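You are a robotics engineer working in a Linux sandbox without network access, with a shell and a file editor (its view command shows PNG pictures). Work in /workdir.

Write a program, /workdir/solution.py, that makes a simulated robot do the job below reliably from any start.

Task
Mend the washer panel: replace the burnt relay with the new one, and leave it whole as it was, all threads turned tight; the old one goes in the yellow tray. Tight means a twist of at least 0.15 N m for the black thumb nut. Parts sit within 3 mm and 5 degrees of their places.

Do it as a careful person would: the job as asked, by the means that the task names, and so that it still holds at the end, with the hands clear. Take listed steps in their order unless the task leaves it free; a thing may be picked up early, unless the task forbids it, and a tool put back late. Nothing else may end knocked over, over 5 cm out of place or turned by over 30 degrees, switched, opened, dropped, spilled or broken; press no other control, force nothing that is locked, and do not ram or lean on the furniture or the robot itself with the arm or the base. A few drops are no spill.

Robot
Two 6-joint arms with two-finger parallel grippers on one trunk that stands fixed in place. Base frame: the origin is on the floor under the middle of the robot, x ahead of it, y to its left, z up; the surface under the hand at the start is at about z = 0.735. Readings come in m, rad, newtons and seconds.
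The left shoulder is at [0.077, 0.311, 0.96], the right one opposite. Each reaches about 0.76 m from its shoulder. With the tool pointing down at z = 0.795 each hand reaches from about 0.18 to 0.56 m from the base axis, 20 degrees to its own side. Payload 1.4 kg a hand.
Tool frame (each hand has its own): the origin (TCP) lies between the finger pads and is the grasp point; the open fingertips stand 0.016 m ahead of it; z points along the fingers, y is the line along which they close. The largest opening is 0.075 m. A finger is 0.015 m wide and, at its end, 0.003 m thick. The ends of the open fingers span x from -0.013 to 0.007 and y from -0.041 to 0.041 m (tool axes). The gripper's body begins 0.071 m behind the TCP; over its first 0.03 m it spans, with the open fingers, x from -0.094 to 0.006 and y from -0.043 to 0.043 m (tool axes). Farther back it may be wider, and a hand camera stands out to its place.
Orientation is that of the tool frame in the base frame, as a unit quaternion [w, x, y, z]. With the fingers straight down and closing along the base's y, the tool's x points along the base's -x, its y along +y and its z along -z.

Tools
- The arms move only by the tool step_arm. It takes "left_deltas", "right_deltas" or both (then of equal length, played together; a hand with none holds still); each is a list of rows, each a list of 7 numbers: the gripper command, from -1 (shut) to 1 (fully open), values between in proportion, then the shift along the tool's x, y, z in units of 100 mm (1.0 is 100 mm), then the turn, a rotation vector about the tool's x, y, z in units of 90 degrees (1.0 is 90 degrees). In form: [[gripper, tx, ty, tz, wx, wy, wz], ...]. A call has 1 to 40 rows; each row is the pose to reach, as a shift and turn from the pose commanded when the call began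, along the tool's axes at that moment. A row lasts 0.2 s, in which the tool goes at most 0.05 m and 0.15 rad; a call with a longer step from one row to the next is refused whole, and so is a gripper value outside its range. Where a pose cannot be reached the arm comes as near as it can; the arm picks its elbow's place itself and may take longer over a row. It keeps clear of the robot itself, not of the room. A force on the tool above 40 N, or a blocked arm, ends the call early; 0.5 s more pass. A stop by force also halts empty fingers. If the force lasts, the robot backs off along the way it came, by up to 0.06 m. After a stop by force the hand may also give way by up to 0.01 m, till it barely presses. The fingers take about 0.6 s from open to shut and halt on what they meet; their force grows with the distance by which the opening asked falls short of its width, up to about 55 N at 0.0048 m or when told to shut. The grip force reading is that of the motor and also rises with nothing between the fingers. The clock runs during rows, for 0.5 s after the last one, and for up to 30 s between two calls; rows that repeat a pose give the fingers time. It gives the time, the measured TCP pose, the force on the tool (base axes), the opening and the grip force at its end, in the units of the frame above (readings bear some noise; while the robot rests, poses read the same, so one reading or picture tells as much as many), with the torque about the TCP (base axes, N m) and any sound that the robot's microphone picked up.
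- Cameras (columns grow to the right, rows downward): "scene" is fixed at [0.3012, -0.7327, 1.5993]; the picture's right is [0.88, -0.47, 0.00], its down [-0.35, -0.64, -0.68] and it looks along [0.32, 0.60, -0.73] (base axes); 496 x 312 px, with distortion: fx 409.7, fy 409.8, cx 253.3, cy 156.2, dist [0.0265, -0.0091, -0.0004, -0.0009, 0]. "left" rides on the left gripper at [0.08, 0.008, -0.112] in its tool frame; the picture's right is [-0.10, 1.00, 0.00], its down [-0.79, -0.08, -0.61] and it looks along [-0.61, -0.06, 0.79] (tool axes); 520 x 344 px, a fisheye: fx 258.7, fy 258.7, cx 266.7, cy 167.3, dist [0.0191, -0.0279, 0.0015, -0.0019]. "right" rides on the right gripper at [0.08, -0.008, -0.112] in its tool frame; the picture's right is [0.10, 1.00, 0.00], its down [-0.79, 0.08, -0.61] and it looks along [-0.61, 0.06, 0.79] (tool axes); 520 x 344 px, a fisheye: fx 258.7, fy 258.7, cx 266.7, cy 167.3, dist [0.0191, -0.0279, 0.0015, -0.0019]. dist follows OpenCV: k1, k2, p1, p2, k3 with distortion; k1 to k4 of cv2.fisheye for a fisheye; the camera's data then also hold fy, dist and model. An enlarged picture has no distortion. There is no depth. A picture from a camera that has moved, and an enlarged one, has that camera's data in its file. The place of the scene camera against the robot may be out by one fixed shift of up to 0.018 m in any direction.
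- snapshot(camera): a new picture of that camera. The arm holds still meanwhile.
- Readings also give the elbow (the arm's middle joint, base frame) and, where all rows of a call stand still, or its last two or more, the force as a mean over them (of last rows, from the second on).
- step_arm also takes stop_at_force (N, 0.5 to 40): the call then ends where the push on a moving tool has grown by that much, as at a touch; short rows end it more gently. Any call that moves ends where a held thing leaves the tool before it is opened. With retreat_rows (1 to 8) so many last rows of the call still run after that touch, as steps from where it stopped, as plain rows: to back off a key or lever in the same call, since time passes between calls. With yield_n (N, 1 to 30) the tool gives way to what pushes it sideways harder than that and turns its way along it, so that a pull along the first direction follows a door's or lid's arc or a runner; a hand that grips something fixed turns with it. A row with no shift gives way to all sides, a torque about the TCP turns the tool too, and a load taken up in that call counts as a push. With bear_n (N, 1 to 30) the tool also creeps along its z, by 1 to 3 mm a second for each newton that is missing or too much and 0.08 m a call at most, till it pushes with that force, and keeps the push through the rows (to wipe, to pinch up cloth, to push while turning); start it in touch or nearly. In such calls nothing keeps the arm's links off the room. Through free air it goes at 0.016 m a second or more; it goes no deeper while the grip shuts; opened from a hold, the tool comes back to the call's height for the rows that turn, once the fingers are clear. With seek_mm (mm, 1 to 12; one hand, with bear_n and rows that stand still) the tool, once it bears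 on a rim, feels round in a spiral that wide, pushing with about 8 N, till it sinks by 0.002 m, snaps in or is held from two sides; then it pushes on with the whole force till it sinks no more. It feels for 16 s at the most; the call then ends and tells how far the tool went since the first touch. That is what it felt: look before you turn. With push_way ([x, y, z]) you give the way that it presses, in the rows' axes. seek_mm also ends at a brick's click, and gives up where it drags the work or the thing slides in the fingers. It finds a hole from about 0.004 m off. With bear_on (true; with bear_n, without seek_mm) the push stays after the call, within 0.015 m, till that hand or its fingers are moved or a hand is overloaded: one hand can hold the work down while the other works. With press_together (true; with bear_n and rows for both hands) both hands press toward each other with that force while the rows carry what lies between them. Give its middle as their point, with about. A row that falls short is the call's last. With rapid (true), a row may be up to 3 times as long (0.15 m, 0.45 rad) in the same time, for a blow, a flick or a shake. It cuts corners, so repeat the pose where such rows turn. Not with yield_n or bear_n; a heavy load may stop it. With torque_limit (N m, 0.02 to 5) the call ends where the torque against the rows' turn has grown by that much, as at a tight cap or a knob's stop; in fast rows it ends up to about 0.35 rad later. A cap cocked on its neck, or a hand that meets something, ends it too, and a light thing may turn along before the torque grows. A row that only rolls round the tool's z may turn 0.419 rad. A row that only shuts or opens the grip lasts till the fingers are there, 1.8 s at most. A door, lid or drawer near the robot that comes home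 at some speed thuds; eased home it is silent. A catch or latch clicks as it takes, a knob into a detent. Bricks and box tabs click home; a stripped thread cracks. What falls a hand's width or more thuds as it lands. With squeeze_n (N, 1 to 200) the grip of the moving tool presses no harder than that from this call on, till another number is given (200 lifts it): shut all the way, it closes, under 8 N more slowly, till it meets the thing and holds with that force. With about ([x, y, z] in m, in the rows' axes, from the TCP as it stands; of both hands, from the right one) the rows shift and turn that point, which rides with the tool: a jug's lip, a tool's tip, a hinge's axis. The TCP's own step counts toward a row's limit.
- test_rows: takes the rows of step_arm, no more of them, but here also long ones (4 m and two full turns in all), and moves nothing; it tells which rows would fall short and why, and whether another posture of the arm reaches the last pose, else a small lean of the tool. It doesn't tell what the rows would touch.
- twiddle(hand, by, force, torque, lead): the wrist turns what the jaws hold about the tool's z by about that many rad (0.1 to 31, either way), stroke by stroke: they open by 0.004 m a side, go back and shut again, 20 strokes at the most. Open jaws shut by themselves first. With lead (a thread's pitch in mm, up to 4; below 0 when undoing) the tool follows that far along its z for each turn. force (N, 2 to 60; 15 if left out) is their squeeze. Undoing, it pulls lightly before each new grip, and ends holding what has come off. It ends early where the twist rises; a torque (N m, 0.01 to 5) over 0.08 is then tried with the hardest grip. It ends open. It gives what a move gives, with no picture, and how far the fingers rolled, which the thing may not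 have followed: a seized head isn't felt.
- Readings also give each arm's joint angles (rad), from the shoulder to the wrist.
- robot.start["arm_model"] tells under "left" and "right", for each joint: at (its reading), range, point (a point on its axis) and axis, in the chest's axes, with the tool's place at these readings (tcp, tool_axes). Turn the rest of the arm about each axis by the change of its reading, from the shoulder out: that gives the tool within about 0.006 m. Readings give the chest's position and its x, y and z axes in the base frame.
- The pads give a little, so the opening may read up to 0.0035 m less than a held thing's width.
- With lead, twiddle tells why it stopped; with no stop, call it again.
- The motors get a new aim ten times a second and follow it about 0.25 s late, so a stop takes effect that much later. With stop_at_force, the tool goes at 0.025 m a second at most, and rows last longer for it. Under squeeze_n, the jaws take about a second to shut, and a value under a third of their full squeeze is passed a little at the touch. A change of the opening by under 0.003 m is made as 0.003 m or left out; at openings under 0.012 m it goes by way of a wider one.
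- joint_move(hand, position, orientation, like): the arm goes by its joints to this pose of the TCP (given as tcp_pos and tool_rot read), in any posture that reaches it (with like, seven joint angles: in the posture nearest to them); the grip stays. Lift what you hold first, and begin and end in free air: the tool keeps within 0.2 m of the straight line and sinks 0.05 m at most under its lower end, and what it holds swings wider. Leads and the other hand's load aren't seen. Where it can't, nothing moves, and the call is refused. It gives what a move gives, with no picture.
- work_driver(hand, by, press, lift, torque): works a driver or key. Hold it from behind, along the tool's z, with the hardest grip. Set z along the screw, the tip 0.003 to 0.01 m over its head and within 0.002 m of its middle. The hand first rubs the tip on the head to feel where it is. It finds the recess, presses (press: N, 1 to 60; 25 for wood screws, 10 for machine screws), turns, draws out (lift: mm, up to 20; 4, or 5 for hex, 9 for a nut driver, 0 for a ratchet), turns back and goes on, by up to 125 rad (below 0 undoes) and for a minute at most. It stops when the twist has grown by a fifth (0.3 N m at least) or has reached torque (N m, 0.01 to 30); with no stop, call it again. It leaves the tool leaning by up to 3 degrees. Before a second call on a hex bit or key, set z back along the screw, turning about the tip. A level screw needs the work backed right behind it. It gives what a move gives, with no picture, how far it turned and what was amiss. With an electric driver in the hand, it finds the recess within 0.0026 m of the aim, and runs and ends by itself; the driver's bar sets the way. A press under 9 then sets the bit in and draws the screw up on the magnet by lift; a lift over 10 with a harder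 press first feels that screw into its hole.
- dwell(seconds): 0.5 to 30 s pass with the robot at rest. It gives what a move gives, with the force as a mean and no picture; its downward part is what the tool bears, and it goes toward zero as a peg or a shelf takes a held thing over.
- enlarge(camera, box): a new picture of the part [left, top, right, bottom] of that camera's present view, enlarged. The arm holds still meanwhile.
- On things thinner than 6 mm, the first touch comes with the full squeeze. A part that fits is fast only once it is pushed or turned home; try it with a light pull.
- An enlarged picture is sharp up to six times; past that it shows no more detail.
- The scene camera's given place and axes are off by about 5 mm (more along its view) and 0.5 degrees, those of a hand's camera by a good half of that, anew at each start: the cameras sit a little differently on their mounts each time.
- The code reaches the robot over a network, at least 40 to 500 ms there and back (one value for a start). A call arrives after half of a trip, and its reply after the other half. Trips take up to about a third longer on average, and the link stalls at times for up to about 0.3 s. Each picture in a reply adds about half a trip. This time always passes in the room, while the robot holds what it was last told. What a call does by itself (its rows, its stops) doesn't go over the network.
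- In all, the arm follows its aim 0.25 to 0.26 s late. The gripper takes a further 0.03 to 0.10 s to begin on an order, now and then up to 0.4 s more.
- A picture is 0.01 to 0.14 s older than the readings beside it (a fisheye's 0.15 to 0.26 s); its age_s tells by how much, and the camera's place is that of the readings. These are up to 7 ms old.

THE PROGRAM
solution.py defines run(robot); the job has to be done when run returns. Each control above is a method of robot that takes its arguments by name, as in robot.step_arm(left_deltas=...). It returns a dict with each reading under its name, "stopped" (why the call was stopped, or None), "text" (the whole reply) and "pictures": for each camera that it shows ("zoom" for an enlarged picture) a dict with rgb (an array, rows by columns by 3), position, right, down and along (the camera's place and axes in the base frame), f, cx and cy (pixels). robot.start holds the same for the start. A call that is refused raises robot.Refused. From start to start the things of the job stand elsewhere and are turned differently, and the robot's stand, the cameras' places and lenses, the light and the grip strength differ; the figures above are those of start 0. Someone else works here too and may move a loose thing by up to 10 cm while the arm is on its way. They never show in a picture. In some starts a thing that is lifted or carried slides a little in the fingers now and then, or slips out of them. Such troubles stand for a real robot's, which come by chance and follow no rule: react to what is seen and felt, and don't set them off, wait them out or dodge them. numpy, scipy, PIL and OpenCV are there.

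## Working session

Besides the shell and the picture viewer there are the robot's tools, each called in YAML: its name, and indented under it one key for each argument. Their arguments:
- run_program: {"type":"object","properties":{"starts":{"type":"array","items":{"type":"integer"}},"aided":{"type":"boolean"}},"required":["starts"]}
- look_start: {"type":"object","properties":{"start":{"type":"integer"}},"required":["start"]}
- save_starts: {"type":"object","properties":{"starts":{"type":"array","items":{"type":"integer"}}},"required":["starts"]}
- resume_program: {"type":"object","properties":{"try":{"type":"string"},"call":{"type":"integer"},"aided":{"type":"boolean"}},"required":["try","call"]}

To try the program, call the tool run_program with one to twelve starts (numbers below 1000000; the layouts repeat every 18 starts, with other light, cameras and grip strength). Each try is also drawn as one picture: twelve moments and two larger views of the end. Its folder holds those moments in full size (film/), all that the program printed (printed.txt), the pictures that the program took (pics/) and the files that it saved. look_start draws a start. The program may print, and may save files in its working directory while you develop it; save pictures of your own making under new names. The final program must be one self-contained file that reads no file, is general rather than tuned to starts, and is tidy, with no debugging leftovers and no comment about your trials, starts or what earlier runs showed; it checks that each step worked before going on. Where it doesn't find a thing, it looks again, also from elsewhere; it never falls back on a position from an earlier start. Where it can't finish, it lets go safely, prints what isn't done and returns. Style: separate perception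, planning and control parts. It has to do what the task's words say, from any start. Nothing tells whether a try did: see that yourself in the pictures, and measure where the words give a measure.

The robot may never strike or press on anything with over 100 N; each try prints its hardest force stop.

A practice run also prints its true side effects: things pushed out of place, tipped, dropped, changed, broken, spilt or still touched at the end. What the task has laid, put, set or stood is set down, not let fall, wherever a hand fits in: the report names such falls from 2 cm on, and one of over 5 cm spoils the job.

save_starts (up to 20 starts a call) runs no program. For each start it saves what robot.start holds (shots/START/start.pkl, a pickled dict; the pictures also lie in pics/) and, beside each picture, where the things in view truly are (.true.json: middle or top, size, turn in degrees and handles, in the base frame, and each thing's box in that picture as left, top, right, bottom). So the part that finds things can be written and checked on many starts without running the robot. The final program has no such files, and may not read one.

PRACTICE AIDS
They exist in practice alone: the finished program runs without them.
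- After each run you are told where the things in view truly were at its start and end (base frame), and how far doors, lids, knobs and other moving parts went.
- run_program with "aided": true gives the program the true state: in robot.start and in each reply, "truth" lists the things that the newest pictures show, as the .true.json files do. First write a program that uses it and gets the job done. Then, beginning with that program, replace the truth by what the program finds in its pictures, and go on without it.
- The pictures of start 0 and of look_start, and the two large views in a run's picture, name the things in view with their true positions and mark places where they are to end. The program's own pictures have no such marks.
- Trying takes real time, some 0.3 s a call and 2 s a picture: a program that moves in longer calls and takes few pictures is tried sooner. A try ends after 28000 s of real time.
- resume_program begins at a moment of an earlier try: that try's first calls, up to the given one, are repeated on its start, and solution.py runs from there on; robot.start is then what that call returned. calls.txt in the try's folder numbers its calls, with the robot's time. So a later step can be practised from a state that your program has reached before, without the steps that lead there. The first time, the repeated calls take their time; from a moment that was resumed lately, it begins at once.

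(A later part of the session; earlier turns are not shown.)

```bash
cd /workdir; cat runs/044_start221/dev.txt | sed -n '/###### 6/,$p' | cut -c1-170 | head -90; cat runs/044_start221/printed.txt | tail -20 | cut -c1-250
```

```text
###### 6 lift the hood off
  [186] look l n=939 s=0.95 [-0.  -0.4  0.1 -3.8  0.6 -2.4] 
 [189] close hood True o 0.0328 [-0.2 82.4 17. ] ([-1.0, 83.0, 18.0], 0.0, 0)
  [193] look l n=805 s=0.95 [ 0.4 -0.2  0.5 -1.4  0.8 -0.2] 
     refit hood n=427 s=0.95 [ 0.2 -0.  -0.8  1.5 -8.6 -1.7] at [-1.4 83.2 41.6]
 [193] lift_out hood  o 0.0328 [-1.4 83.2 41.6] ([-3.0, 83.0, 42.0], 0.0, 1)
 [198] let_go hood  o 0.0488 [-125.4  240.4    0. ] ([-126.0, 240.0, -0.0], 0.0, 0)
== checkpoint 7 call 198 t=568.2
###### 7 pull the burnt relay out
  [202] look l n=1051 s=0.95 [ 0.1 -0.6 -0.  -2.9  1.5 -0.9] 
  [207] look r n=505 s=0.96 [-0.7 -0.2 -0.4 -2.7 -0.9 -0.7] 
     trim False 3 [ 1.9 -0.3 -7.1] -> [-0.9 -0.8 -3.1] [-1. 10.  3.]
 [213] press   o 0.0 F [-15.5  -1.3  28.6]
 [214] close burnt relay True o 0.02 [-0.5 81.4 19. ] ([-1.0, 82.0, 20.0], 0.0, 0)
   [218] step_arm: None {'heard': 'pop'}
 [220] pull  True o 0.02
  [226] look l n=596 s=0.99 [-0.4  0.8  0.3 -0.8  0.3  0.3] 
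     refit burnt relay n=112 s=1.00 [ 0.8 -0.1 -0.4  1.3  6.9 -0.5] at [22.8 58.6 80.8]
 [226] lift_out burnt relay  o 0.02 [22.8 58.6 80.8] ([22.0, 59.0, 80.0], -1.0, 8)
 [232] let_go burnt relay  o 0.036 [-63.5  -8.9   9. ] ([-62.0, -9.0, 8.0], 0.0, 0)
== checkpoint 8 call 232 t=632.2
###### 8 put the burnt relay in the tray
  [236] look r n=333 s=0.96 [ 0.4 -0.2  0.8  0.4 -5.4 -1.6] 
     spot burnt relay True (array([-62.7,  -8.6,   9.4]), 0) true ([-62.0, -9.0, 8.0], 0.0, 0)
 [240] close burnt relay True o 0.02 [-62.7  -8.2   9.4] ([-62.0, -9.0, 8.0], 0.0, 0)
>>>> DROP (('burnt relay', 'scrap'), 0.7284231921366671) at [   0.8 -251.3   87.2]
!!! [241] Trouble: the right hand has lost what it held in ['scrap', 'travel', 'travel', 'follow', 'play', 'take_in']
== checkpoint t1 call 241 t=658.2
  [246] look r n=163 s=0.92 [ 0.7  0.8 -0.1  1.2 -1.  -2. ] 
     spot burnt relay True (array([  -9.9, -194.2,    9.4]), 3, 'tilt0') true ([-10.0, -194.0, 8.0], 3.0, 0)
  [250] look r n=249 s=0.97 [-0.3  1.3  0.4  1.2 -1.7  0.7] 
     spot burnt relay True (array([  -9.6, -194. ,    8.9]), 3, 'tilt0') true ([-10.0, -194.0, 8.0], 3.0, 0)
 [253] close burnt relay True o 0.0232 [  -9.6 -194.7    8.9] ([-9.0, -193.0, 10.0], 3.0, 2)
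  [256] look r n=134 s=0.91 [-0.   0.7  0.1  0.7 -0.2  0.8] 
     spot tray False  true ([13.0, -311.0, 49.0], 3.0, 0)
  [263] look r n=147 s=0.91 [ 1.   0.7  0.2  0.8 -2.9 -0.9] 
     spot tray False  true ([-12.0, -312.0, 123.0], -1.0, 6)
  [270] look r n=145 s=0.96 [ 0.6  0.   0.5  0.6 -2.3 -1.4] 
     spot tray False  true ([-114.0, -314.0, 129.0], -1.0, 5)
  [277] look r n=102 s=0.92 [-0.1  0.5 -0.6 -0.7  1.4  1.4] 
     spot tray False  true ([42.0, -315.0, 124.0], -1.0, 5)
  [284] look r n=285 s=0.86 [ 0.3  0.4 -0.3  0.5 -3.  -0.4] 
     spot tray False  true ([-5.0, -174.0, 131.0], 7.0, 5)
  [291] look r n=28 s=1.00 LOST 
     spot tray False  true ([-39.0, -444.0, 128.0], -9.0, 5)
  [298] look r n=194 s=0.85 [ 0.4  0.3  0.4  1.5 -2.6 -0.4] 
     spot tray False  true ([-122.0, -175.0, 130.0], 9.0, 5)
  [305] look r n=53 s=1.00 LOST 
     spot tray False  true ([-142.0, -447.0, 129.0], -11.0, 5)
  [312] look r n=126 s=0.99 [ 0.3  0.4  0.6  2.9 -2.5  0.2] 
     spot tray False  true ([-213.0, -314.0, 133.0], -2.0, 4)
  [320] look l n=84 s=0.98 LOST 
     spot tray False  true ([-223.0, -337.0, 162.0], 0.0, 5)
  [327] look l n=236 s=0.89 [ 0.5  1.5  0.5  0.6 -3.5  1.8] 
     spot tray False  true ([-223.0, -337.0, 162.0], 0.0, 5)
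  [334] look l n=177 s=0.97 [ 0.3  0.1  0.4  1.5 -3.2 -0.7] 
     spot tray False  true ([-223.0, -337.0, 162.0], 0.0, 5)
  [341] look l n=65 s=0.96 LOST 
     spot tray False  true ([-223.0, -337.0, 162.0], 0.0, 5)
!!! [345] Trouble: the tray was not found in ['scrap', 'find']
== checkpoint t2 call 345 t=810.5
!!! [355] Trouble: no place to set the burnt relay down in ['empty_hands', 'set_down']
== checkpoint t3 call 355 t=846.7
 [363] let_go burnt relay  o 0.0392 [-63.2  -8.5   9. ] None
  [366] look r n=256 s=0.76 [ 0.1 -0.4 -0.2 -0.9 -1.7 -0.5] 
     spot burnt relay True (array([-63.8,  -8.1,  10.7]), 0, 'tilt0') true ([-62.0, -8.0, 8.0], 0.0, 0)
     trim False 4 [0.  0.3 2.2] -> [-2.8 -1.3 -0.9] [-5. 10. -1.]
 [373] close burnt relay True o 0.0232 [-63.8  -6.9  10.7] ([-63.0, -6.0, 10.0], 0.0, 2)
  [376] look r n=124 s=0.88 [-0.1 -0.1  0.   0.3 -1.3 -0.4] 
     spot tray False  true ([6.0, -310.0, 52.0], 0.0, 18)
  [383] look r n=139 s=0.87 [ 0.5  0.6 -0.   0.3 -1.2 -0.5] 
     spot tray False  true ([-21.0, -311.0, 129.0], -1.0, 12)
  [390] look r n=146 s=0.98 [ 0.1  0.3  0.2  0.  -0.9  1.6] 
     spot tray False  true ([-119.0, -313.0, 134.0], -1.0, 12)
  [397] look r n=105 s=0.93 [ 0.2  0.6 -0.3  0.   0.4  0.4] 
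     spot tray False  true ([35.0, -314.0, 126.0], -1.0, 22)
  [404] look r n=269 s=0.83 [-0.4  0.1 -0.5  0.  -1.2 -0.7] 
     spot tray False  true ([-14.0, -174.0, 134.0], 7.0, 13)
  [411] look r n=28 s=1.00 LOST 
     spot tray False  true ([-49.0, -443.0, 130.0], -9.0, 22)
  [418] look r n=185 s=0.83 [ 0.1 -0.1  0.1  1.5 -2.3 -0.7] 
     spot tray False  true ([-129.0, -177.0, 134.0], 9.0, 12)
  [425] look r n=51 s=1.00 LOST 
     spot tray False  true ([-148.0, -445.0, 133.0], -11.0, 12)
  [432] look r n=125 s=1.00 [ 0.1  0.2  0.2 -0.2 -1.6  1.1] 
     spot tray False  true ([-218.0, -313.0, 139.0], -2.0, 13)
  [440] look l n=83 s=0.97 LOST 
     spot tray False  true ([-230.0, -337.0, 166.0], 0.0, 13)
  [447] look l n=242 s=0.90 [-0.   0.5 -0.1 -1.5 -1.8  0.7] 
     spot tray False  true ([-229.0, -337.0, 167.0], 0.0, 13)
FAILED step 8 ['the right hand has lost what it held', 'the tray was not found', 'no place to set the burnt relay down', 'the tray was not found', 'the tray was not found', 'the tray was not found']
```

View /workdir/runs/044_start221/film.png

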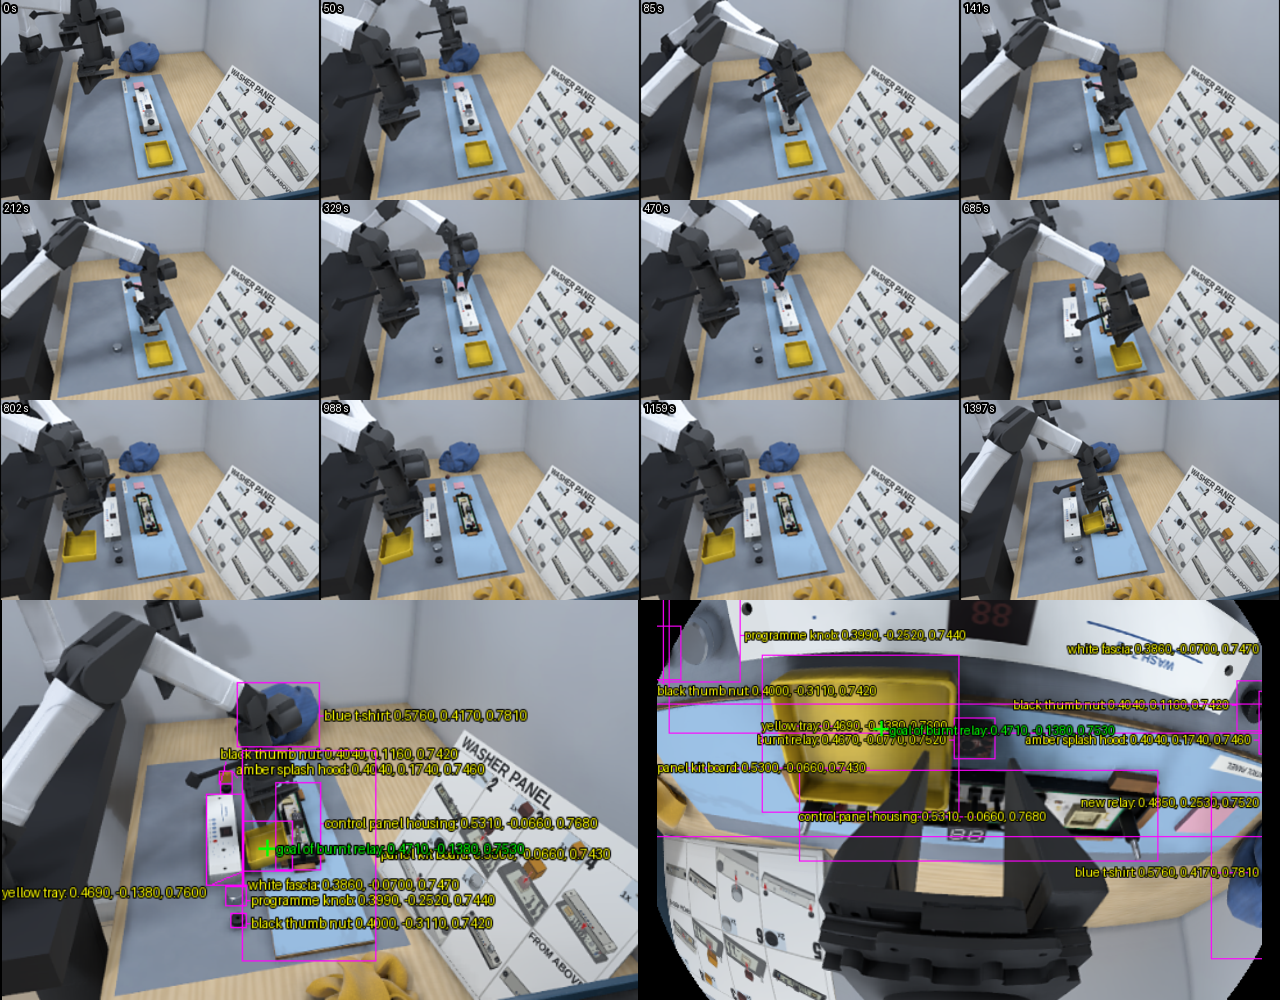

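```bash
cd /workdir; cat runs/044_start227/dev.txt | sed -n '/###### 7/,$p' | cut -c1-190 | head -120; cat runs/04[0-4]*/dev.txt | grep -E "close .* True o" | sed -E 's/.*close (.*) True o ([0-9.]+).*/\1 \2/' | sort | uniq -c | awk '{printf "%s | ", $0} END {print ""}' | tr -s ' '
```

```text
###### 7 pull the burnt relay out
  [275] look l n=1113 s=0.92 [ 0.1 -0.7 -0.2 -0.7 -1.3 -3.2] 
     trim True 1 [-1.2  2.  -3.5] -> [-0.5  0.8 -0.9] [ 1.  3. -2.]
  [281] look r n=526 s=0.93 [ 0.  -0.6 -0.9 -3.5 -0.8  0.5] 
     trim True 1 [-1.2 -0.7 -8.3] -> [ 0.7  0.3 -0.2] [ 2. -4.  0.]
 [285] press   o 0.0 F [-5.6 -2.  26.3]
 [286] close burnt relay True o 0.0197 [-0.5 81.2 19. ] ([0.0, 81.0, 20.0], 0.0, 0)
   [290] step_arm: None {'heard': 'pop'}
 [292] pull  True o 0.0197
  [298] look l n=880 s=0.98 [ 0.   0.1 -0.6  0.2  3.2 -2.5] 
     refit burnt relay n=120 s=0.88 [ 1.2  0.2 -0.2 -2.3  3.3  0.1] at [28.4 66.9 67.4]
 [298] lift_out burnt relay  o 0.0197 [28.4 66.9 67.4] ([26.0, 67.0, 68.0], 0.0, 7)
   [300] step_arm: stopped in row 7 (left hand): the held thing left the tool; the commanded pose is now the measured one {}
!!! [300] Trouble: the left hand has lost what it held in ['remove', 'set_down', 'travel', 'travel', 'follow', 'follow', 'play', 'take_in']
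== checkpoint t3 call 300 t=784.9
  [306] look l n=277 s=0.94 [-0.2  0.7  0.2  1.4 -2.6 -3.3] 
     spot burnt relay True (array([-40.9, -70.5,   9. ]), 94, 'LYING90', 'tilt0') true ([-42.0, -71.0, 8.0], 94.0, 90)
  [310] look l n=277 s=0.89 [-0.3  0.5  0.3  1.6 -4.1 -1.7] 
     spot burnt relay True (array([-36.5, -69.7,   7.3]), -85, 'LYING180', 'tilt2') true ([-42.0, -71.0, 8.0], 94.0, 90)
!!! [311] Trouble: the burnt relay lies on another face in ['remove', 'take', 'reach_for']
== checkpoint t4 call 311 t=803.0
  [318] look l n=302 s=0.86 [ 1.   1.7 -1.4  3.5  2.7  0.9] 
     spot burnt relay True (array([-41.8, -68. ,  10.3]), -86, 'LYING90', 'tilt0') true ([-42.0, -71.0, 8.0], 94.0, 90)
!!! [319] Trouble: the burnt relay lies on another face in ['remove', 'take', 'reach_for']
== checkpoint t5 call 319 t=820.2
  [326] look l n=333 s=0.86 [-0.1  0.1 -0.2  1.5  1.3 -1.9] 
     spot burnt relay True (array([-41.7, -68.1,   8.7]), -86, 'tilt0') true ([-42.0, -71.0, 8.0], 94.0, 90)
!!! [327] Trouble: the burnt relay lies on another face in ['remove', 'take', 'reach_for']
== checkpoint t6 call 327 t=833.1
  [334] look l n=341 s=0.87 [ 0.5  0.5 -0.4  1.4  0.5 -0.1] 
     spot burnt relay True (array([-41.7, -68.3,   8.9]), -86, 'tilt0') true ([-42.0, -71.0, 8.0], 94.0, 90)
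     trim False 4 [-0.4  1.1 -2.3] -> [-0.8  0.9 -2.2] [2. 4. 0.]
 [341] close burnt relay True o 0.0231 [-37.7 -68.1   9. ] ([-39.0, -71.0, 8.0], 90.0, 90)
   [342] step_arm: None {'heard': 'thud, thud, thud, thud'}
 [346] let_go burnt relay  o 0.0391 [-64.8  -6.2   9. ] ([114.0, -33.0, -0.0], 175.0, 90)
== checkpoint 8 call 346 t=881.2
###### 8 put the burnt relay in the tray
  [350] look r n=8 s=0.02 LOST 
     spot burnt relay True (array([-69.4, -11.2,   9. ]), 175, 'LYING180', 'tilt0') true ([114.0, -33.0, -0.0], 175.0, 90)
!!! [354] Trouble: the burnt relay lies on another face in ['scrap', 'fetch', 'take', 'reach_for']
== checkpoint t7 call 354 t=894.1
  [361] look r n=9 s=0.03 LOST 
     spot burnt relay True (array([-65.3,  -9.9,   4.5]), 174, 'LYING180', 'tilt2') true ([114.0, -33.0, -0.0], 175.0, 90)
     trim False 4 [ 0.2  0.8 -4.4] -> [ 0.5  0.3 -4.5] [-1. -5. -3.]
 [369] close burnt relay True o 0.0231 [-65.2  -8.9   4.5] ([114.0, -33.0, -0.0], 175.0, 90)
  [372] look r n=9 s=0.04 LOST 
     spot tray False  true ([15.0, -218.0, 9.0], 47.0, 0)
  [375] look r n=17 s=0.11 LOST 
     spot tray False  true ([15.0, -218.0, 9.0], 47.0, 0)
  [382] look r n=8 s=0.04 LOST 
     spot tray False  true ([15.0, -218.0, 9.0], 47.0, 0)
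  [389] look r n=13 s=0.10 LOST 
     spot tray False  true ([15.0, -218.0, 9.0], 47.0, 0)
  [396] look r n=14 s=0.03 LOST 
     spot tray True (array([ -49.8, -221.6,    7.7]), 47) true ([15.0, -218.0, 9.0], 47.0, 0)
  [400] look r n=7 s=0.04 LOST 
     spot tray False  true ([15.0, -218.0, 9.0], 47.0, 0)
  [407] look r n=10 s=0.05 LOST 
     spot tray False  true ([15.0, -218.0, 9.0], 47.0, 0)
!!! [412] Trouble: the right hand has lost what it held in ['scrap', 'find', 'travel', 'travel', 'follow', 'follow', 'play', 'take_in']
== checkpoint t8 call 412 t=1018.0
  [417] look r n=4 s=0.03 LOST 
     spot burnt relay True (array([ -51.4, -205.3,   10.3]), -167, 'tilt0') true ([27.0, -204.0, 12.0], -167.0, 90)
  [421] look r n=5 s=0.04 LOST 
     spot burnt relay True (array([ -51.3, -205.2,   10.3]), -167, 'tilt0') true ([27.0, -204.0, 12.0], -167.0, 90)
== checkpoint 9 call 422 t=1032.0
###### 9 plug the new relay in
  [426] look l n=0 s=0.00 LOST 
     spot new relay False  true ([-48.0, 242.0, -690.0], 117.0, 180)
  [431] look l n=1 s=0.00 LOST 
     spot new relay False  true ([-48.0, 242.0, -690.0], 117.0, 180)
  [438] look l n=3 s=0.04 LOST 
     spot new relay False  true ([-48.0, 242.0, -690.0], 117.0, 180)
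  [445] look l n=0 s=0.00 LOST 
     spot new relay False  true ([-48.0, 242.0, -690.0], 117.0, 180)
  [452] look l n=0 s=0.00 LOST 
     spot new relay False  true ([-48.0, 242.0, -690.0], 117.0, 180)
  [459] look l n=4 s=0.02 LOST 
     spot new relay False  true ([-48.0, 242.0, -690.0], 117.0, 180)
  [466] look l n=0 s=0.00 LOST 
     spot new relay False  true ([-48.0, 242.0, -690.0], 117.0, 180)
  [473] look l n=0 s=0.00 LOST 
     spot new relay False  true ([-48.0, 242.0, -690.0], 117.0, 180)
  [481] look r n=0 s=0.00 LOST 
     spot new relay False  true ([-48.0, 242.0, -690.0], 117.0, 180)
  [488] look r n=0 s=0.00 LOST 
     spot new relay False  true ([-48.0, 242.0, -690.0], 117.0, 180)
  [495] look r n=0 s=0.00 LOST 
     spot new relay False  true ([-48.0, 242.0, -690.0], 117.0, 180)
  [502] look r n=0 s=0.00 LOST 
     spot new relay False  true ([-48.0, 242.0, -690.0], 117.0, 180)
  [509] look r n=2 s=0.01 LOST 
     spot new relay False  true ([-48.0, 242.0, -690.0], 117.0, 180)
  [516] look r n=0 s=0.00 LOST 
     spot new relay False  true ([-48.0, 242.0, -690.0], 117.0, 180)
!!! [520] Trouble: the new relay was not found in ['fit', 'bring', 'fetch', 'take', 'reach_for', 'find']
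== checkpoint t9 call 520 t=1233.8
  [527] look l n=0 s=0.00 LOST 
     spot new relay False  true ([-48.0, 242.0, -690.0], 117.0, 180)
  [532] look l n=3 s=0.01 LOST 
     spot new relay False  true ([-48.0, 242.0, -690.0], 117.0, 180)
  [539] look l n=3 s=0.04 LOST 
     spot new relay False  true ([-48.0, 242.0, -690.0], 117.0, 180)
  [546] look l n=0 s=0.00 LOST 
     spot new relay False  true ([-48.0, 242.0, -690.0], 117.0, 180)
  [553] look l n=0 s=0.00 LOST 
     spot new relay False  true ([-48.0, 242.0, -690.0], 117.0, 180)
  [560] look l n=3 s=0.01 LOST 
     spot new relay False  true ([-48.0, 242.0, -690.0], 117.0, 180)
  [567] look l n=0 s=0.00 LOST 
     spot new relay False  true ([-48.0, 242.0, -690.0], 117.0, 180)
  [574] look l n=0 s=0.00 LOST 
     spot new relay False  true ([-48.0, 242.0, -690.0], 117.0, 180)
  [582] look r n=0 s=0.00 LOST 
     spot new relay False  true ([-48.0, 242.0, -690.0], 117.0, 180)
  [590] look r n=1 s=0.01 LOST 
     spot new relay False  true ([-48.0, 242.0, -690.0], 117.0, 180)
  [597] look r n=0 s=0.00 LOST 
     spot new relay False  true ([-48.0, 242.0, -690.0], 117.0, 180)
  [604] look r n=0 s=0.00 LOST 
 4 burnt relay 0.015 | 1 burnt relay 0.016 | 2 burnt relay 0.0197 | 6 burnt relay 0.0198 | 4 burnt relay 0.0199 | 8 burnt relay 0.02 | 2 burnt relay 0.0201 | 2 burnt relay 0.0202 | 2 burnt relay 0.0231 | 4 burnt relay 0.0232 | 4 fascia 0.0576 | 8 fascia 0.0577 | 12 fascia 0.0578 | 1 fascia 0.0579 | 1 hood 0.0224 | 1 hood 0.0226 | 2 hood 0.0276 | 1 hood 0.0277 | 9 hood 0.0325 | 3 hood 0.0326 | 8 hood 0.0327 | 13 hood 0.0328 | 4 hood 0.0329 | 1 knob 0.03 | 1 knob 0.0301 | 5 knob 0.0302 | 2 knob 0.0304 | 1 knob 0.0308 | 10 knob 0.0309 | 12 knob 0.031 | 6 knob 0.0311 | 1 left nut 0.0233 | 4 left nut 0.0234 | 3 left nut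 0.0235 | 4 left nut 0.0236 | 4 left nut 0.0237 | 10 left nut 0.0238 | 5 left nut 0.0239 | 3 left nut 0.024 | 1 left nut 0.0241 | 1 new relay 0.015 | 2 new relay 0.0151 | 1 new relay 0.0197 | 13 new relay 0.0198 | 5 new relay 0.0199 | 7 new relay 0.02 | 6 new relay 0.0201 | 2 new relay 0.0202 | 1 right nut 0.0231 | 5 right nut 0.0234 | 4 right nut 0.0235 | 3 right nut 0.0236 | 5 right nut 0.0237 | 2 right nut 0.0238 | 6 right nut 0.0239 | 4 right nut 0.024 | 3 right nut 0.0241 | 1 right nut 0.0242 | 
```

View /workdir/runs/044_start227/film.png

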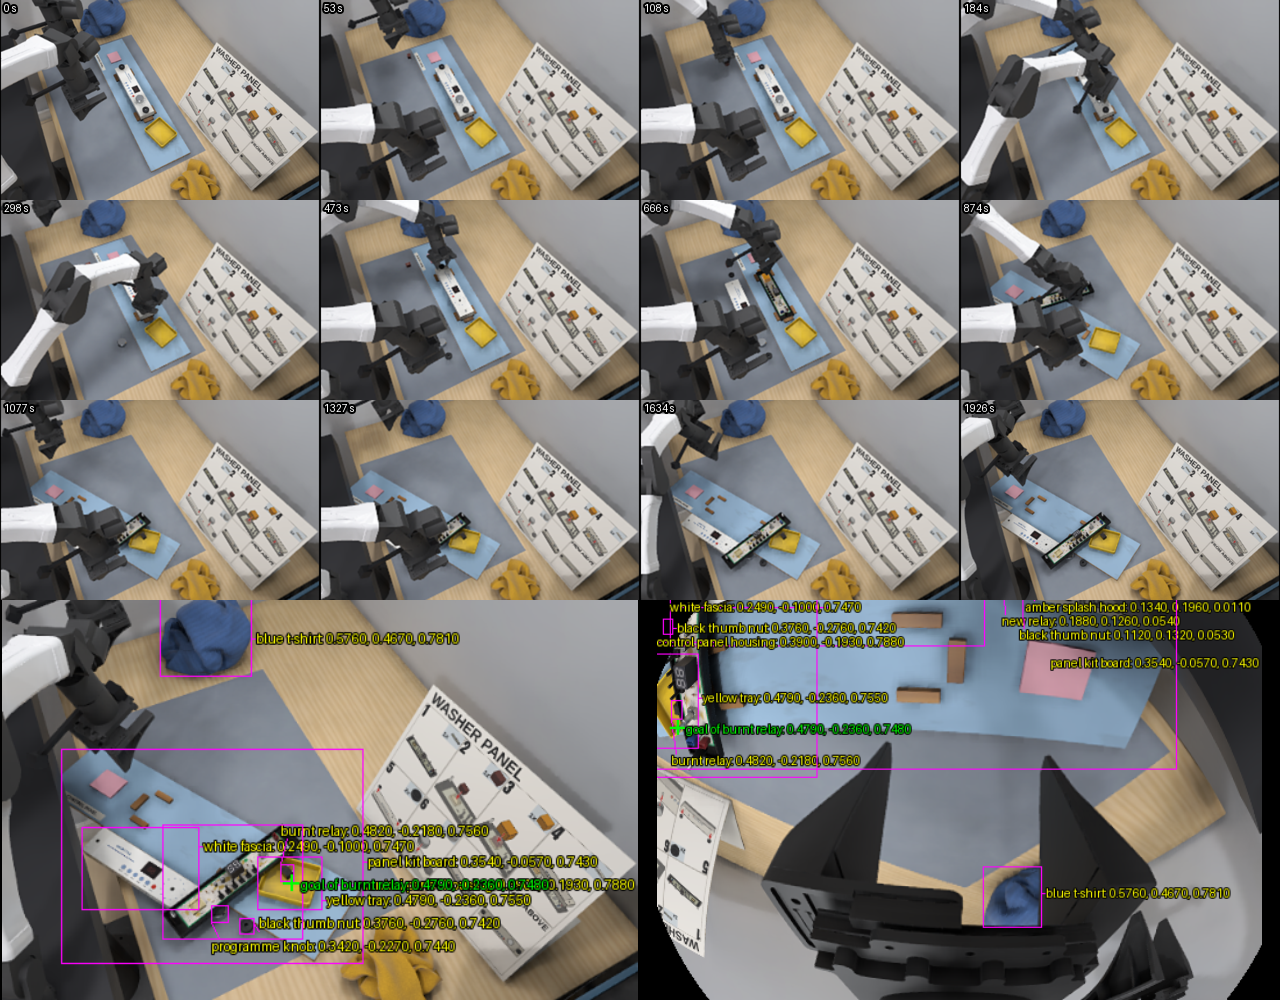

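```bash
cd /workdir; for s in 224 217; do echo "=========== $s"; grep -n -m1 ">>>> DROP" runs/044_start$s/dev.txt; grep -E "DROP|Trouble|######|left the tool" runs/044_start$s/dev.txt | cut -c1-150; done; tail -50 runs/044_start224/dev.txt | cut -c1-170; echo; grep -E "DROP|Trouble|left the tool" runs/044_start227/dev.txt | head -8 | cut -c1-170
```

```text
=========== 224
97:>>>> DROP (('new relay', 'insert'), 0.5302913725490577) at [ -0.5 152.9  88.2]
###### 0 find the panel and the parts
###### 1 stand the new relay on its pins
###### 2 pull the knob off
###### 3 undo the right nut
###### 4 undo the left nut
###### 5 lift the fascia off
###### 6 lift the hood off
###### 7 pull the burnt relay out
###### 8 put the burnt relay in the tray
###### 9 plug the new relay in
>>>> DROP (('new relay', 'insert'), 0.5302913725490577) at [ -0.5 152.9  88.2]
!!! [242] Trouble: the left hand has lost what it held in ['fit', 'bring', 'insert', 'travel', 'travel', 'follow', 'play', 'take_in']
!!! [288] Trouble: the new relay could not be approached in ['fit', 'bring', 'stand_up', 'take', 'reach_for']
!!! [329] Trouble: the new relay could not be approached in ['fit', 'bring', 'stand_up', 'take', 'reach_for']
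!!! [373] Trouble: the new relay could not be approached in ['fit', 'bring', 'stand_up', 'take', 'reach_for']
!!! [414] Trouble: the new relay could not be approached in ['fit', 'bring', 'stand_up', 'take', 'reach_for']
=========== 217
25:>>>> DROP (('knob', 'set_down'), 0.19132405306036065) at [ -66.6 -130.5  109.4]
###### 0 find the panel and the parts
###### 1 stand the new relay on its pins
###### 2 pull the knob off
>>>> DROP (('knob', 'set_down'), 0.19132405306036065) at [ -66.6 -130.5  109.4]
!!! [60] Trouble: the right hand has lost what it held in ['remove', 'set_down', 'travel', 'travel', 'follow', 'play', 'take_in']
###### 3 undo the right nut
###### 4 undo the left nut
>>>> DROP (('left nut', 'set_down'), 0.47973403304460044) at [-124.4  181.8   79.7]
!!! [169] Trouble: the left hand has lost what it held in ['undo', 'remove', 'set_down', 'travel', 'travel', 'follow', 'play', 'take_in']
###### 5 lift the fascia off
###### 6 lift the hood off
###### 7 pull the burnt relay out
>>>> DROP (('burnt relay', 'set_down'), 0.14303245701804196) at [-17.6  31.8  73.4]
!!! [250] Trouble: the left hand has lost what it held in ['remove', 'set_down', 'travel', 'travel', 'follow', 'play', 'take_in']
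###### 8 put the burnt relay in the tray
###### 9 plug the new relay in
###### 10 put the hood back
###### 11 put the fascia back
###### 12 do the left nut up
###### 13 do the right nut up
>>>> DROP (('right nut', 'insert'), 0.4071945381293486) at [-113.1 -232.4   84.2]
!!! [475] Trouble: the right hand has lost what it held in ['fasten', 'bring', 'insert', 'travel', 'travel', 'follow', 'play', 'take_in']
!!! [542] Trouble: the right nut could not be approached in ['fasten', 'bring', 'stand_up', 'take', 'reach_for']
!!! [671] Trouble: the right nut could not be approached in ['fasten', 'bring', 'stand_up', 'take', 'reach_for']
!!! [758] Trouble: the right nut could not be approached in ['fasten', 'bring', 'stand_up', 'take', 'reach_for']
!!! [846] Trouble: the right nut could not be approached in ['fasten', 'bring', 'stand_up', 'take', 'reach_for']
== checkpoint t2 call 288 t=797.6
  [295] look l n=373 s=0.92 [-0.3 -2.7 -0.3 -2.4 -0.1 -2.4] 
     spot new relay True (array([-31.5, 205.6,  14.4]), -41, 'LYING90', 'tilt18') true ([-33.0, 206.0, 12.0], 141.0, 76)
  [299] look l n=198 s=0.91 [-0.1  0.4  0.1 -2.  -0.8  3.1] 
     spot new relay False  true ([-33.0, 206.0, 12.0], 141.0, 76)
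  [306] look l n=303 s=0.95 [-0.8  0.   0.7  1.4 -2.5  0.4] 
     spot new relay True (array([-32.4, 206.8,  14.6]), -40, 'LYING90', 'tilt14') true ([-33.0, 206.0, 12.0], 141.0, 76)
  [310] look l n=178 s=0.95 [-0.1 -0.8  0.3 -1.6 -0.5  0.2] 
     spot new relay True (array([-30.1, 202.2,   9.2]), -53, 'LYING90', 'tilt0') true ([-33.0, 206.0, 12.0], 141.0, 76)
  [317] look l n=375 s=0.92 [ 0.1 -1.  -0.4 -0.3 -0.8  0.4] 
     spot new relay True (array([-31.7, 205.4,  14.8]), -41, 'LYING90', 'tilt18') true ([-33.0, 206.0, 12.0], 141.0, 76)
  [321] look l n=203 s=0.94 [-0.4 -0.4 -0.2 -1.4 -0.   1.6] 
     spot new relay True (array([-28.8, 201.3,   8.8]), -55, 'LYING90', 'tilt0') true ([-33.0, 206.0, 12.0], 141.0, 76)
  [328] look l n=378 s=0.92 [-0.1 -1.9 -0.3 -1.4  0.  -2. ] 
     spot new relay True (array([-31.5, 205.7,  14.4]), -40, 'LYING90', 'tilt18') true ([-33.0, 206.0, 12.0], 141.0, 76)
!!! [329] Trouble: the new relay could not be approached in ['fit', 'bring', 'stand_up', 'take', 'reach_for']
== checkpoint t3 call 329 t=922.5
  [336] look l n=204 s=0.94 [-0.3 -0.2 -0.1 -0.7 -0.6  1.4] 
     spot new relay True (array([-27.2, 199.6,   7. ]), -55, 'LYING90', 'tilt1') true ([-33.0, 206.0, 12.0], 141.0, 76)
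  [343] look l n=391 s=0.93 [-0.2 -1.6 -0.  -1.7  0.  -0.1] 
     spot new relay True (array([-31.7, 205.5,  14.5]), -40, 'LYING90', 'tilt18') true ([-33.0, 206.0, 12.0], 141.0, 76)
  [347] look l n=193 s=0.90 [-0.4 -0.1  0.1 -1.3  0.   0.5] 
     spot new relay True (array([-28.9, 201.7,   8.9]), -55, 'LYING90', 'tilt0') true ([-33.0, 206.0, 12.0], 141.0, 76)
  [354] look l n=373 s=0.91 [ 0.1 -1.8 -0.3 -1.  -0.4 -1.8] 
     spot new relay True (array([-31.5, 205.6,  14.3]), -41, 'LYING90', 'tilt18') true ([-33.0, 206.0, 12.0], 141.0, 76)
  [358] look l n=208 s=0.94 [-0.2  0.   0.1 -1.9 -0.3  1.3] 
     spot new relay False  true ([-33.0, 206.0, 12.0], 141.0, 76)
  [365] look l n=313 s=0.95 [-0.7 -0.   0.5  2.5 -2.  -0.2] 
     spot new relay True (array([-32.3, 206.7,  14.3]), -40, 'LYING90', 'tilt14') true ([-33.0, 206.0, 12.0], 141.0, 76)
  [369] look l n=175 s=0.94 [-0.2 -0.5  0.2 -0.8 -0.1 -0.2] 
     spot new relay True (array([-30.1, 202.2,   9.2]), -53, 'LYING90', 'tilt0') true ([-33.0, 206.0, 12.0], 141.0, 76)
!!! [373] Trouble: the new relay could not be approached in ['fit', 'bring', 'stand_up', 'take', 'reach_for']
== checkpoint t4 call 373 t=1040.2
  [380] look l n=374 s=0.92 [-0.1 -1.  -0.3 -0.4 -0.3  0.2] 
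     spot new relay True (array([-31.7, 205.4,  14.5]), -41, 'LYING90', 'tilt18') true ([-33.0, 206.0, 12.0], 141.0, 76)
  [384] look l n=201 s=0.94 [-0.1 -0.1 -0.1 -1.1 -0.7  1.3] 
     spot new relay True (array([-29. , 201.3,   8.9]), -55, 'LYING90', 'tilt0') true ([-33.0, 206.0, 12.0], 141.0, 76)
  [391] look l n=376 s=0.92 [-0.  -1.7 -0.1 -0.9 -0.1 -0.9] 
     spot new relay True (array([-31.7, 205.5,  14.6]), -41, 'LYING90', 'tilt18') true ([-33.0, 206.0, 12.0], 141.0, 76)
  [395] look l n=199 s=0.92 [-0.3  0.2  0.1 -1.1 -0.3  1.1] 
     spot new relay True (array([-28.8, 201.5,   8.9]), -55, 'LYING90', 'tilt0') true ([-33.0, 206.0, 12.0], 141.0, 76)
  [402] look l n=382 s=0.92 [ 0.  -1.4 -0.2 -0.6 -0.1 -0.3] 
     spot new relay True (array([-31.5, 205.5,  14.4]), -41, 'LYING90', 'tilt18') true ([-33.0, 206.0, 12.0], 141.0, 76)
  [406] look l n=201 s=0.91 [-0.1  0.3  0.2 -1.  -0.3  0.2] 
     spot new relay False  true ([-33.0, 206.0, 12.0], 141.0, 76)
  [413] look l n=308 s=0.94 [-0.7  0.4  0.3  3.1 -1.4  1.9] 
     spot new relay True (array([-32.3, 206.6,  14.3]), -40, 'LYING90', 'tilt14') true ([-33.0, 206.0, 12.0], 141.0, 76)
!!! [414] Trouble: the new relay could not be approached in ['fit', 'bring', 'stand_up', 'take', 'reach_for']
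== checkpoint t5 call 414 t=1165.5
FAILED

>>>> DROP (('left nut', 'set_down'), 0.6390163085619971) at [-125.4  182.2   50.5]
!!! [200] Trouble: the left hand has lost what it held in ['undo', 'remove', 'set_down', 'travel', 'travel', 'follow', 'play', 'take_in']
>>>> DROP (('hood', 'set_down'), 0.6121861990347315) at [-127.2  300.2   89.5]
!!! [253] Trouble: the left hand has lost what it held in ['remove', 'set_down', 'travel', 'travel', 'follow', 'play', 'take_in']
   [300] step_arm: stopped in row 7 (left hand): the held thing left the tool; the commanded pose is now the measured one {}
!!! [300] Trouble: the left hand has lost what it held in ['remove', 'set_down', 'travel', 'travel', 'follow', 'follow', 'play', 'take_in']
!!! [311] Trouble: the burnt relay lies on another face in ['remove', 'take', 'reach_for']
!!! [319] Trouble: the burnt relay lies on another face in ['remove', 'take', 'reach_for']
```

```bash
cd /workdir; sed -n '/###### 13/,$p' runs/044_start217/dev.txt | cut -c1-170 | head -70
```

```text
###### 13 do the right nut up
  [470] look r n=29 s=0.97 LOST 
     spot right nut True (array([-125.8, -245.1,    1.1]), 0) true ([-126.0, -244.0, 0.0], 41.0, 0)
 [474] close right nut True o 0.0235 [-125.9 -245.     1.1] ([-126.0, -244.0, 0.0], 41.0, 0)
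>>>> DROP (('right nut', 'insert'), 0.4071945381293486) at [-113.1 -232.4   84.2]
!!! [475] Trouble: the right hand has lost what it held in ['fasten', 'bring', 'insert', 'travel', 'travel', 'follow', 'play', 'take_in']
== checkpoint t4 call 475 t=1075.0
  [480] look r n=161 s=0.98 [ 0.2  0.9  1.1  3.4 -5.5  3.1] 
     spot right nut True (array([ -53.6, -232.1,    8.9]), 145, 'LYING49', 'tilt0') true ([-54.0, -233.0, 16.0], -22.0, 137)
  [484] look r n=133 s=0.85 [ 0.8  1.5 -0.1  1.6 -1.7  2.6] 
     spot right nut False  true ([-54.0, -233.0, 16.0], -22.0, 137)
  [491] look r n=233 s=1.00 [ 0.5  0.3  0.7  0.9 -5.   2. ] 
     spot right nut True (array([ -53.2, -231.7,    9. ]), 146, 'LYING49', 'tilt0') true ([-54.0, -233.0, 16.0], -22.0, 137)
  [495] look r n=127 s=0.89 [ 0.5  1.   0.4  3.1 -3.2  1.6] 
     spot right nut True (array([ -54.5, -233.6,    9.7]), -174, 'LYING49', 'tilt6') true ([-54.0, -233.0, 16.0], -22.0, 137)
  [502] look r n=183 s=0.97 [-0.8  0.1 -0.6  2.3  0.4  2.1] 
     spot right nut False  true ([-54.0, -233.0, 16.0], -22.0, 137)
  [508] look r n=238 s=1.00 [ 0.3  0.   0.4  0.1 -4.1  1. ] 
     spot right nut True (array([ -53.1, -231.8,    8.9]), 145, 'LYING49', 'tilt0') true ([-54.0, -233.0, 16.0], -22.0, 137)
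  [512] look r n=125 s=0.87 [ 0.2  0.3 -0.2  1.6 -1.9  1.3] 
     spot right nut False  true ([-54.0, -233.0, 16.0], -22.0, 137)
  [519] look r n=239 s=0.99 [ 0.3  0.   0.3  0.7 -3.3  0.3] 
     spot right nut True (array([ -53.2, -231.9,    9. ]), 147, 'LYING49', 'tilt0') true ([-54.0, -233.0, 16.0], -22.0, 137)
  [523] look r n=126 s=0.86 [ 0.4  0.6  0.8  2.3 -3.1  1.7] 
     spot right nut False  true ([-54.0, -233.0, 16.0], -22.0, 137)
  [530] look r n=237 s=1.00 [ 0.3  0.3  0.3  1.  -2.9  0.7] 
     spot right nut True (array([ -53. , -231.8,    9. ]), 144, 'LYING49', 'tilt0') true ([-54.0, -233.0, 16.0], -22.0, 137)
  [534] look r n=128 s=0.87 [-0.1  0.7 -0.3  0.  -1.1  2.6] 
     spot right nut False  true ([-54.0, -233.0, 16.0], -22.0, 137)
  [541] look r n=238 s=1.00 [ 0.3  0.1  0.5  0.3 -3.5  1.9] 
     spot right nut True (array([ -53.1, -232. ,    9. ]), 152, 'LYING49', 'tilt0') true ([-54.0, -233.0, 16.0], -22.0, 137)
!!! [542] Trouble: the right nut could not be approached in ['fasten', 'bring', 'stand_up', 'take', 'reach_for']
== checkpoint t5 call 542 t=1215.7
  [548] look r n=144 s=0.88 [ 0.   0.3  0.5  1.5 -2.2  1.3] 
     spot right nut True (array([ -51.9, -233.5,    8.9]), -174, 'LYING49', 'tilt0') true ([-54.0, -233.0, 16.0], -22.0, 137)
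  [552] look r n=214 s=0.96 [-0.6  0.2 -0.8  2.1  1.6  1.7] 
     spot right nut True (array([ -51.5, -232.7,    9. ]), -173, 'LYING49', 'tilt0') true ([-54.0, -233.0, 16.0], -22.0, 137)
     trim True 2 [2.  3.  1.7] -> [-0.3  0.  -0.3] [-0.  2. -1.]
 [561] close right nut True o 0.0242 [ -51.5 -232.8    9. ] ([-54.0, -233.0, 16.0], -19.0, 138)
 [566] let_go right nut  o 0.0402 [-125.9 -253.9    2. ] ([-125.0, -246.0, 0.0], 59.0, 180)
  [569] look r n=163 s=0.98 [-0.2 -0.1 -0.3 -1.1  0.9  0.3] 
     spot right nut True (array([-124., -246.,   -0.]), -75, 'LYING180', 'tilt0') true ([-125.0, -246.0, 0.0], 59.0, 180)
  [573] look r n=122 s=0.87 [ 0.3 -0.1  0.1 -0.9 -0.6  3.4] 
     spot right nut True (array([-123.9, -249.5,    0.8]), -75, 'LYING180', 'tilt0') true ([-125.0, -246.0, 0.0], 59.0, 180)
     trim True 2 [0.4 1.4 1.6] -> [-0.1  0.3  0.4] [-3.  4.  1.]
 [578] close right nut True o 0.0231 [-123.8 -249.5    0.8] ([-125.0, -246.0, 0.0], 59.0, 180)
 [583] let_go right nut  o 0.0391 [-125.3 -248.4   12.1] ([-122.0, -240.0, 6.0], 90.0, 90)
  [586] look r n=138 s=0.98 [-0.1 -0.1 -0.2 -1.7 -0.4 -0.1] 
     spot right nut True (array([-119.8, -244.3,   -0.5]), -91, 'LYING90', 'tilt1') true ([-122.0, -240.0, 6.0], 90.0, 90)
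  [593] look r n=131 s=0.89 [-0.5  0.1 -0.2 -2.1  1.2  2.9] 
     spot right nut False  true ([-122.0, -240.0, 6.0], 90.0, 90)
  [600] look r n=171 s=0.98 [-0.1  0.4  0.3  1.8 -2.4  2.8] 
     spot right nut True (array([-120.7, -244.6,   -0.1]), -91, 'LYING90', 'tilt0') true ([-122.0, -240.0, 6.0], 90.0, 90)
  [607] look r n=140 s=0.89 [-0.7  0.1 -0.3 -2.5  1.7  3.6] 
     spot right nut False  true ([-122.0, -240.0, 6.0], 90.0, 90)
  [614] look r n=170 s=0.99 [ 0.   0.3  0.3  2.  -2.   1.3] 
     spot right nut True (array([-120.5, -244.5,   -0. ]), -91, 'LYING90', 'tilt0') true ([-122.0, -240.0, 6.0], 90.0, 90)
  [621] look r n=143 s=0.92 [-0.3  0.  -0.1 -2.   0.6  2.4] 
     spot right nut False  true ([-122.0, -240.0, 6.0], 90.0, 90)
  [628] look r n=169 s=0.99 [-0.2  0.5  0.2  1.7 -1.7  3.6] 
     spot right nut True (array([-120.5, -244.8,   -0. ]), -91, 'LYING90', 'tilt0') true ([-122.0, -240.0, 6.0], 90.0, 90)
  [635] look r n=137 s=0.90 [-0.4  0.  -0.2 -2.1  0.7  2.4] 
     spot right nut False  true ([-122.0, -240.0, 6.0], 90.0, 90)
  [642] look r n=171 s=0.98 [ 0.1  0.2  0.3  1.6 -2.8  0.5] 
     spot right nut True (array([-120.6, -244.4,    0. ]), -91, 'LYING90', 'tilt0') true ([-122.0, -240.0, 6.0], 90.0, 90)
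  [649] look r n=140 s=0.89 [-0.5  0.1 -0.3 -2.2  1.4  2.7] 
     spot right nut False  true ([-122.0, -240.0, 6.0], 90.0, 90)
  [656] look r n=175 s=0.98 [-0.   0.2  0.3  2.1 -2.2  1.4] 
     spot right nut True (array([-120.5, -244.6,   -0.1]), -91, 'LYING90', 'tilt0') true ([-122.0, -240.0, 6.0], 90.0, 90)
  [663] look r n=131 s=0.86 [-0.2 -0.1 -0.2 -1.6  0.8  1.1] 
```

```bash
cd /workdir; for s in 233 225; do echo "=========== $s"; grep -E "DROP|Trouble|######|left the tool" runs/044_start$s/dev.txt | cut -c1-150; done; tail -32 runs/044_start233/dev.txt | cut -c1-170; tail -32 runs/044_start225/dev.txt | cut -c1-170
```

```text
=========== 233
###### 0 find the panel and the parts
###### 1 stand the new relay on its pins
###### 2 pull the knob off
###### 3 undo the right nut
###### 4 undo the left nut
###### 5 lift the fascia off
>>>> DROP (('fascia', 'set_down'), 0.13596139260949847) at [-48.   -3.1  86.4]
!!! [172] Trouble: the right hand has lost what it held in ['remove', 'set_down', 'travel', 'travel', 'follow', 'play', 'take_in']
!!! [220] Trouble: the fascia could not be approached in ['remove', 'take', 'reach_for']
!!! [264] Trouble: the fascia could not be approached in ['remove', 'take', 'reach_for']
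!!! [306] Trouble: the fascia could not be approached in ['remove', 'take', 'reach_for']
!!! [352] Trouble: the fascia could not be approached in ['remove', 'take', 'reach_for']
=========== 225
###### 0 find the panel and the parts
###### 1 stand the new relay on its pins
###### 2 pull the knob off
###### 3 undo the right nut
>>>> DROP (('right nut', 'set_down'), 0.1087945020764046) at [ -27.8 -149.    82.7]
!!! [97] Trouble: the right hand has lost what it held in ['undo', 'remove', 'set_down', 'travel', 'travel', 'follow', 'play', 'take_in']
!!! [110] Trouble: the right nut lies on another face in ['undo', 'remove', 'take', 'reach_for']
###### 4 undo the left nut
>>>> DROP (('left nut', 'set_down'), 0.2167282034123031) at [-63.1 151.9  81.2]
!!! [169] Trouble: the left hand has lost what it held in ['undo', 'remove', 'set_down', 'travel', 'travel', 'follow', 'play', 'take_in']
###### 5 lift the fascia off
>>>> DROP (('fascia', 'set_down'), 0.7601720680635103) at [-140.     0.2   22.9]
!!! [202] Trouble: no place to set the fascia down in ['remove', 'set_down']
!!! [211] Trouble: no place to set the fascia down in ['empty_hands', 'set_down']
!!! [220] Trouble: no place to set the fascia down in ['empty_hands', 'set_down']
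!!! [229] Trouble: no place to set the fascia down in ['empty_hands', 'set_down']
     spot fascia False  true ([-8.0, -4.0, 34.0], -1.0, 35)
  [305] look r n=89 s=0.85 LOST 
     spot fascia True (array([-1.7, -3.6, 32.9]), 0, 'tilt28') true ([-8.0, -4.0, 34.0], -1.0, 35)
!!! [306] Trouble: the fascia could not be approached in ['remove', 'take', 'reach_for']
== checkpoint t4 call 306 t=905.5
  [312] look r n=21 s=1.00 LOST 
     spot fascia False  true ([-8.0, -4.0, 34.0], -1.0, 35)
  [315] look r n=94 s=0.86 LOST 
     spot fascia True (array([-1.8, -3.6, 33.1]), 0, 'tilt28') true ([-8.0, -4.0, 34.0], -1.0, 35)
  [319] look r n=27 s=0.96 LOST 
     spot fascia False  true ([-8.0, -4.0, 34.0], -1.0, 35)
  [322] look r n=94 s=0.86 LOST 
     spot fascia True (array([-1.9, -3.3, 33. ]), 0, 'tilt28') true ([-8.0, -4.0, 34.0], -1.0, 35)
  [327] look r n=24 s=0.96 LOST 
     spot fascia False  true ([-8.0, -4.0, 34.0], -1.0, 35)
  [330] look r n=91 s=0.84 LOST 
     spot fascia True (array([-1.5, -3.3, 33.5]), 0, 'tilt29') true ([-8.0, -4.0, 34.0], -1.0, 35)
  [334] look r n=22 s=0.96 LOST 
     spot fascia False  true ([-8.0, -4.0, 34.0], -1.0, 35)
  [337] look r n=94 s=0.86 LOST 
     spot fascia True (array([-1.3, -3.3, 33.1]), 0, 'tilt29') true ([-8.0, -4.0, 34.0], -1.0, 35)
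  [342] look r n=24 s=1.00 LOST 
     spot fascia False  true ([-8.0, -4.0, 34.0], -1.0, 35)
  [345] look r n=91 s=0.84 LOST 
     spot fascia True (array([-1.4, -3.1, 33.5]), 0, 'tilt29') true ([-8.0, -4.0, 34.0], -1.0, 35)
  [349] look r n=23 s=1.00 LOST 
     spot fascia False  true ([-8.0, -4.0, 34.0], -1.0, 35)
  [352] look r n=92 s=0.85 LOST 
     spot fascia True (array([-1.8, -4. , 36.1]), 0, 'tilt33') true ([-8.0, -4.0, 34.0], -1.0, 35)
!!! [352] Trouble: the fascia could not be approached in ['remove', 'take', 'reach_for']
== checkpoint t5 call 352 t=1038.4
FAILED
  [156] look l n=624 s=0.85 [-0.9 -1.6 -1.  -1.   3.8 -7.2] [-0.  -1.5  3.1 -1.  -1.5  2.8]
     offset left nut [ -0.3   0.4   6.6 -26.7  -9.    0. ] s=0.86 ([-1.0, 121.0, 51.0], 3.0, 0)
  [160] look l n=821 s=0.87 [-1.   0.8 -0.   0.2  4.2 -0.1] [-0.4 -1.2  0.7 -0.9 -1.3  3.2]
     trim True 1 [ 1. -1.  1.] -> [ 0.7 -0.4  0.8] [-2. -4. -0.]
 [164] close left nut True o 0.024 [ -0.5 120.8  51. ] ([-1.0, 121.0, 51.0], 2.0, 0)
  [168] look l n=633 s=0.82 [-0.3  0.7 -1.   0.7  3.1  0.5] [-0.2 -1.2 -0.6 -0.8 -1.3  3.2]
     refit left nut n=140 s=1.00 [ -0.7   0.4   1.8  -3.9 -18.3   0. ] at [ -1.7 122.   69.2]
 [168] lift_out left nut  o 0.024 [ -1.7 122.   69.2] ([-2.0, 121.0, 68.0], 2.0, 1)
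>>>> DROP (('left nut', 'set_down'), 0.2167282034123031) at [-63.1 151.9  81.2]
!!! [169] Trouble: the left hand has lost what it held in ['undo', 'remove', 'set_down', 'travel', 'travel', 'follow', 'play', 'take_in']
== checkpoint t3 call 169 t=456.5
  [175] look l n=400 s=0.95 [-1.5  0.8 -0.4 -0.3 -4.9  3.5] 
     spot left nut True (array([ -3.3, 123.2,  55.7]), 0, 'tilt0') true ([1.0, 121.0, 51.0], 52.0, 0)
  [179] look l n=432 s=0.94 [-0.2  0.3 -0.6 -1.6 -1.3 -1.1] 
     spot left nut True (array([ -1.4, 123.1,  54.1]), 0, 'tilt0') true ([1.0, 121.0, 51.0], 52.0, 0)
 [182] close left nut True o 0.0238 [ -1.3 123.2  54.1] ([1.0, 121.0, 51.0], 52.0, 0)
 [187] let_go left nut  o 0.0396 [-129.9  183.4    0. ] ([-127.0, 181.0, 0.0], 52.0, 0)
== checkpoint 5 call 187 t=490.9
###### 5 lift the fascia off
  [191] look r n=210 s=0.95 [ 0.5 -1.3 -0.9 -9.9  0.1  2. ] 
 [194] close fascia True o 0.0578 [ 0.3  0.1 21. ] ([1.0, -1.0, 21.0], 0.0, 0)
 [196] lift_out fascia  o 0.0578 [-5.2 -2.7 74.7] ([-4.0, -3.0, 74.0], 0.0, 2)
>>>> DROP (('fascia', 'set_down'), 0.7601720680635103) at [-140.     0.2   22.9]
!!! [202] Trouble: no place to set the fascia down in ['remove', 'set_down']
== checkpoint t4 call 202 t=537.7
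!!! [211] Trouble: no place to set the fascia down in ['empty_hands', 'set_down']
== checkpoint t5 call 211 t=561.3
!!! [220] Trouble: no place to set the fascia down in ['empty_hands', 'set_down']
== checkpoint t6 call 220 t=585.2
!!! [229] Trouble: no place to set the fascia down in ['empty_hands', 'set_down']
== checkpoint t7 call 229 t=608.6
FAILED
```

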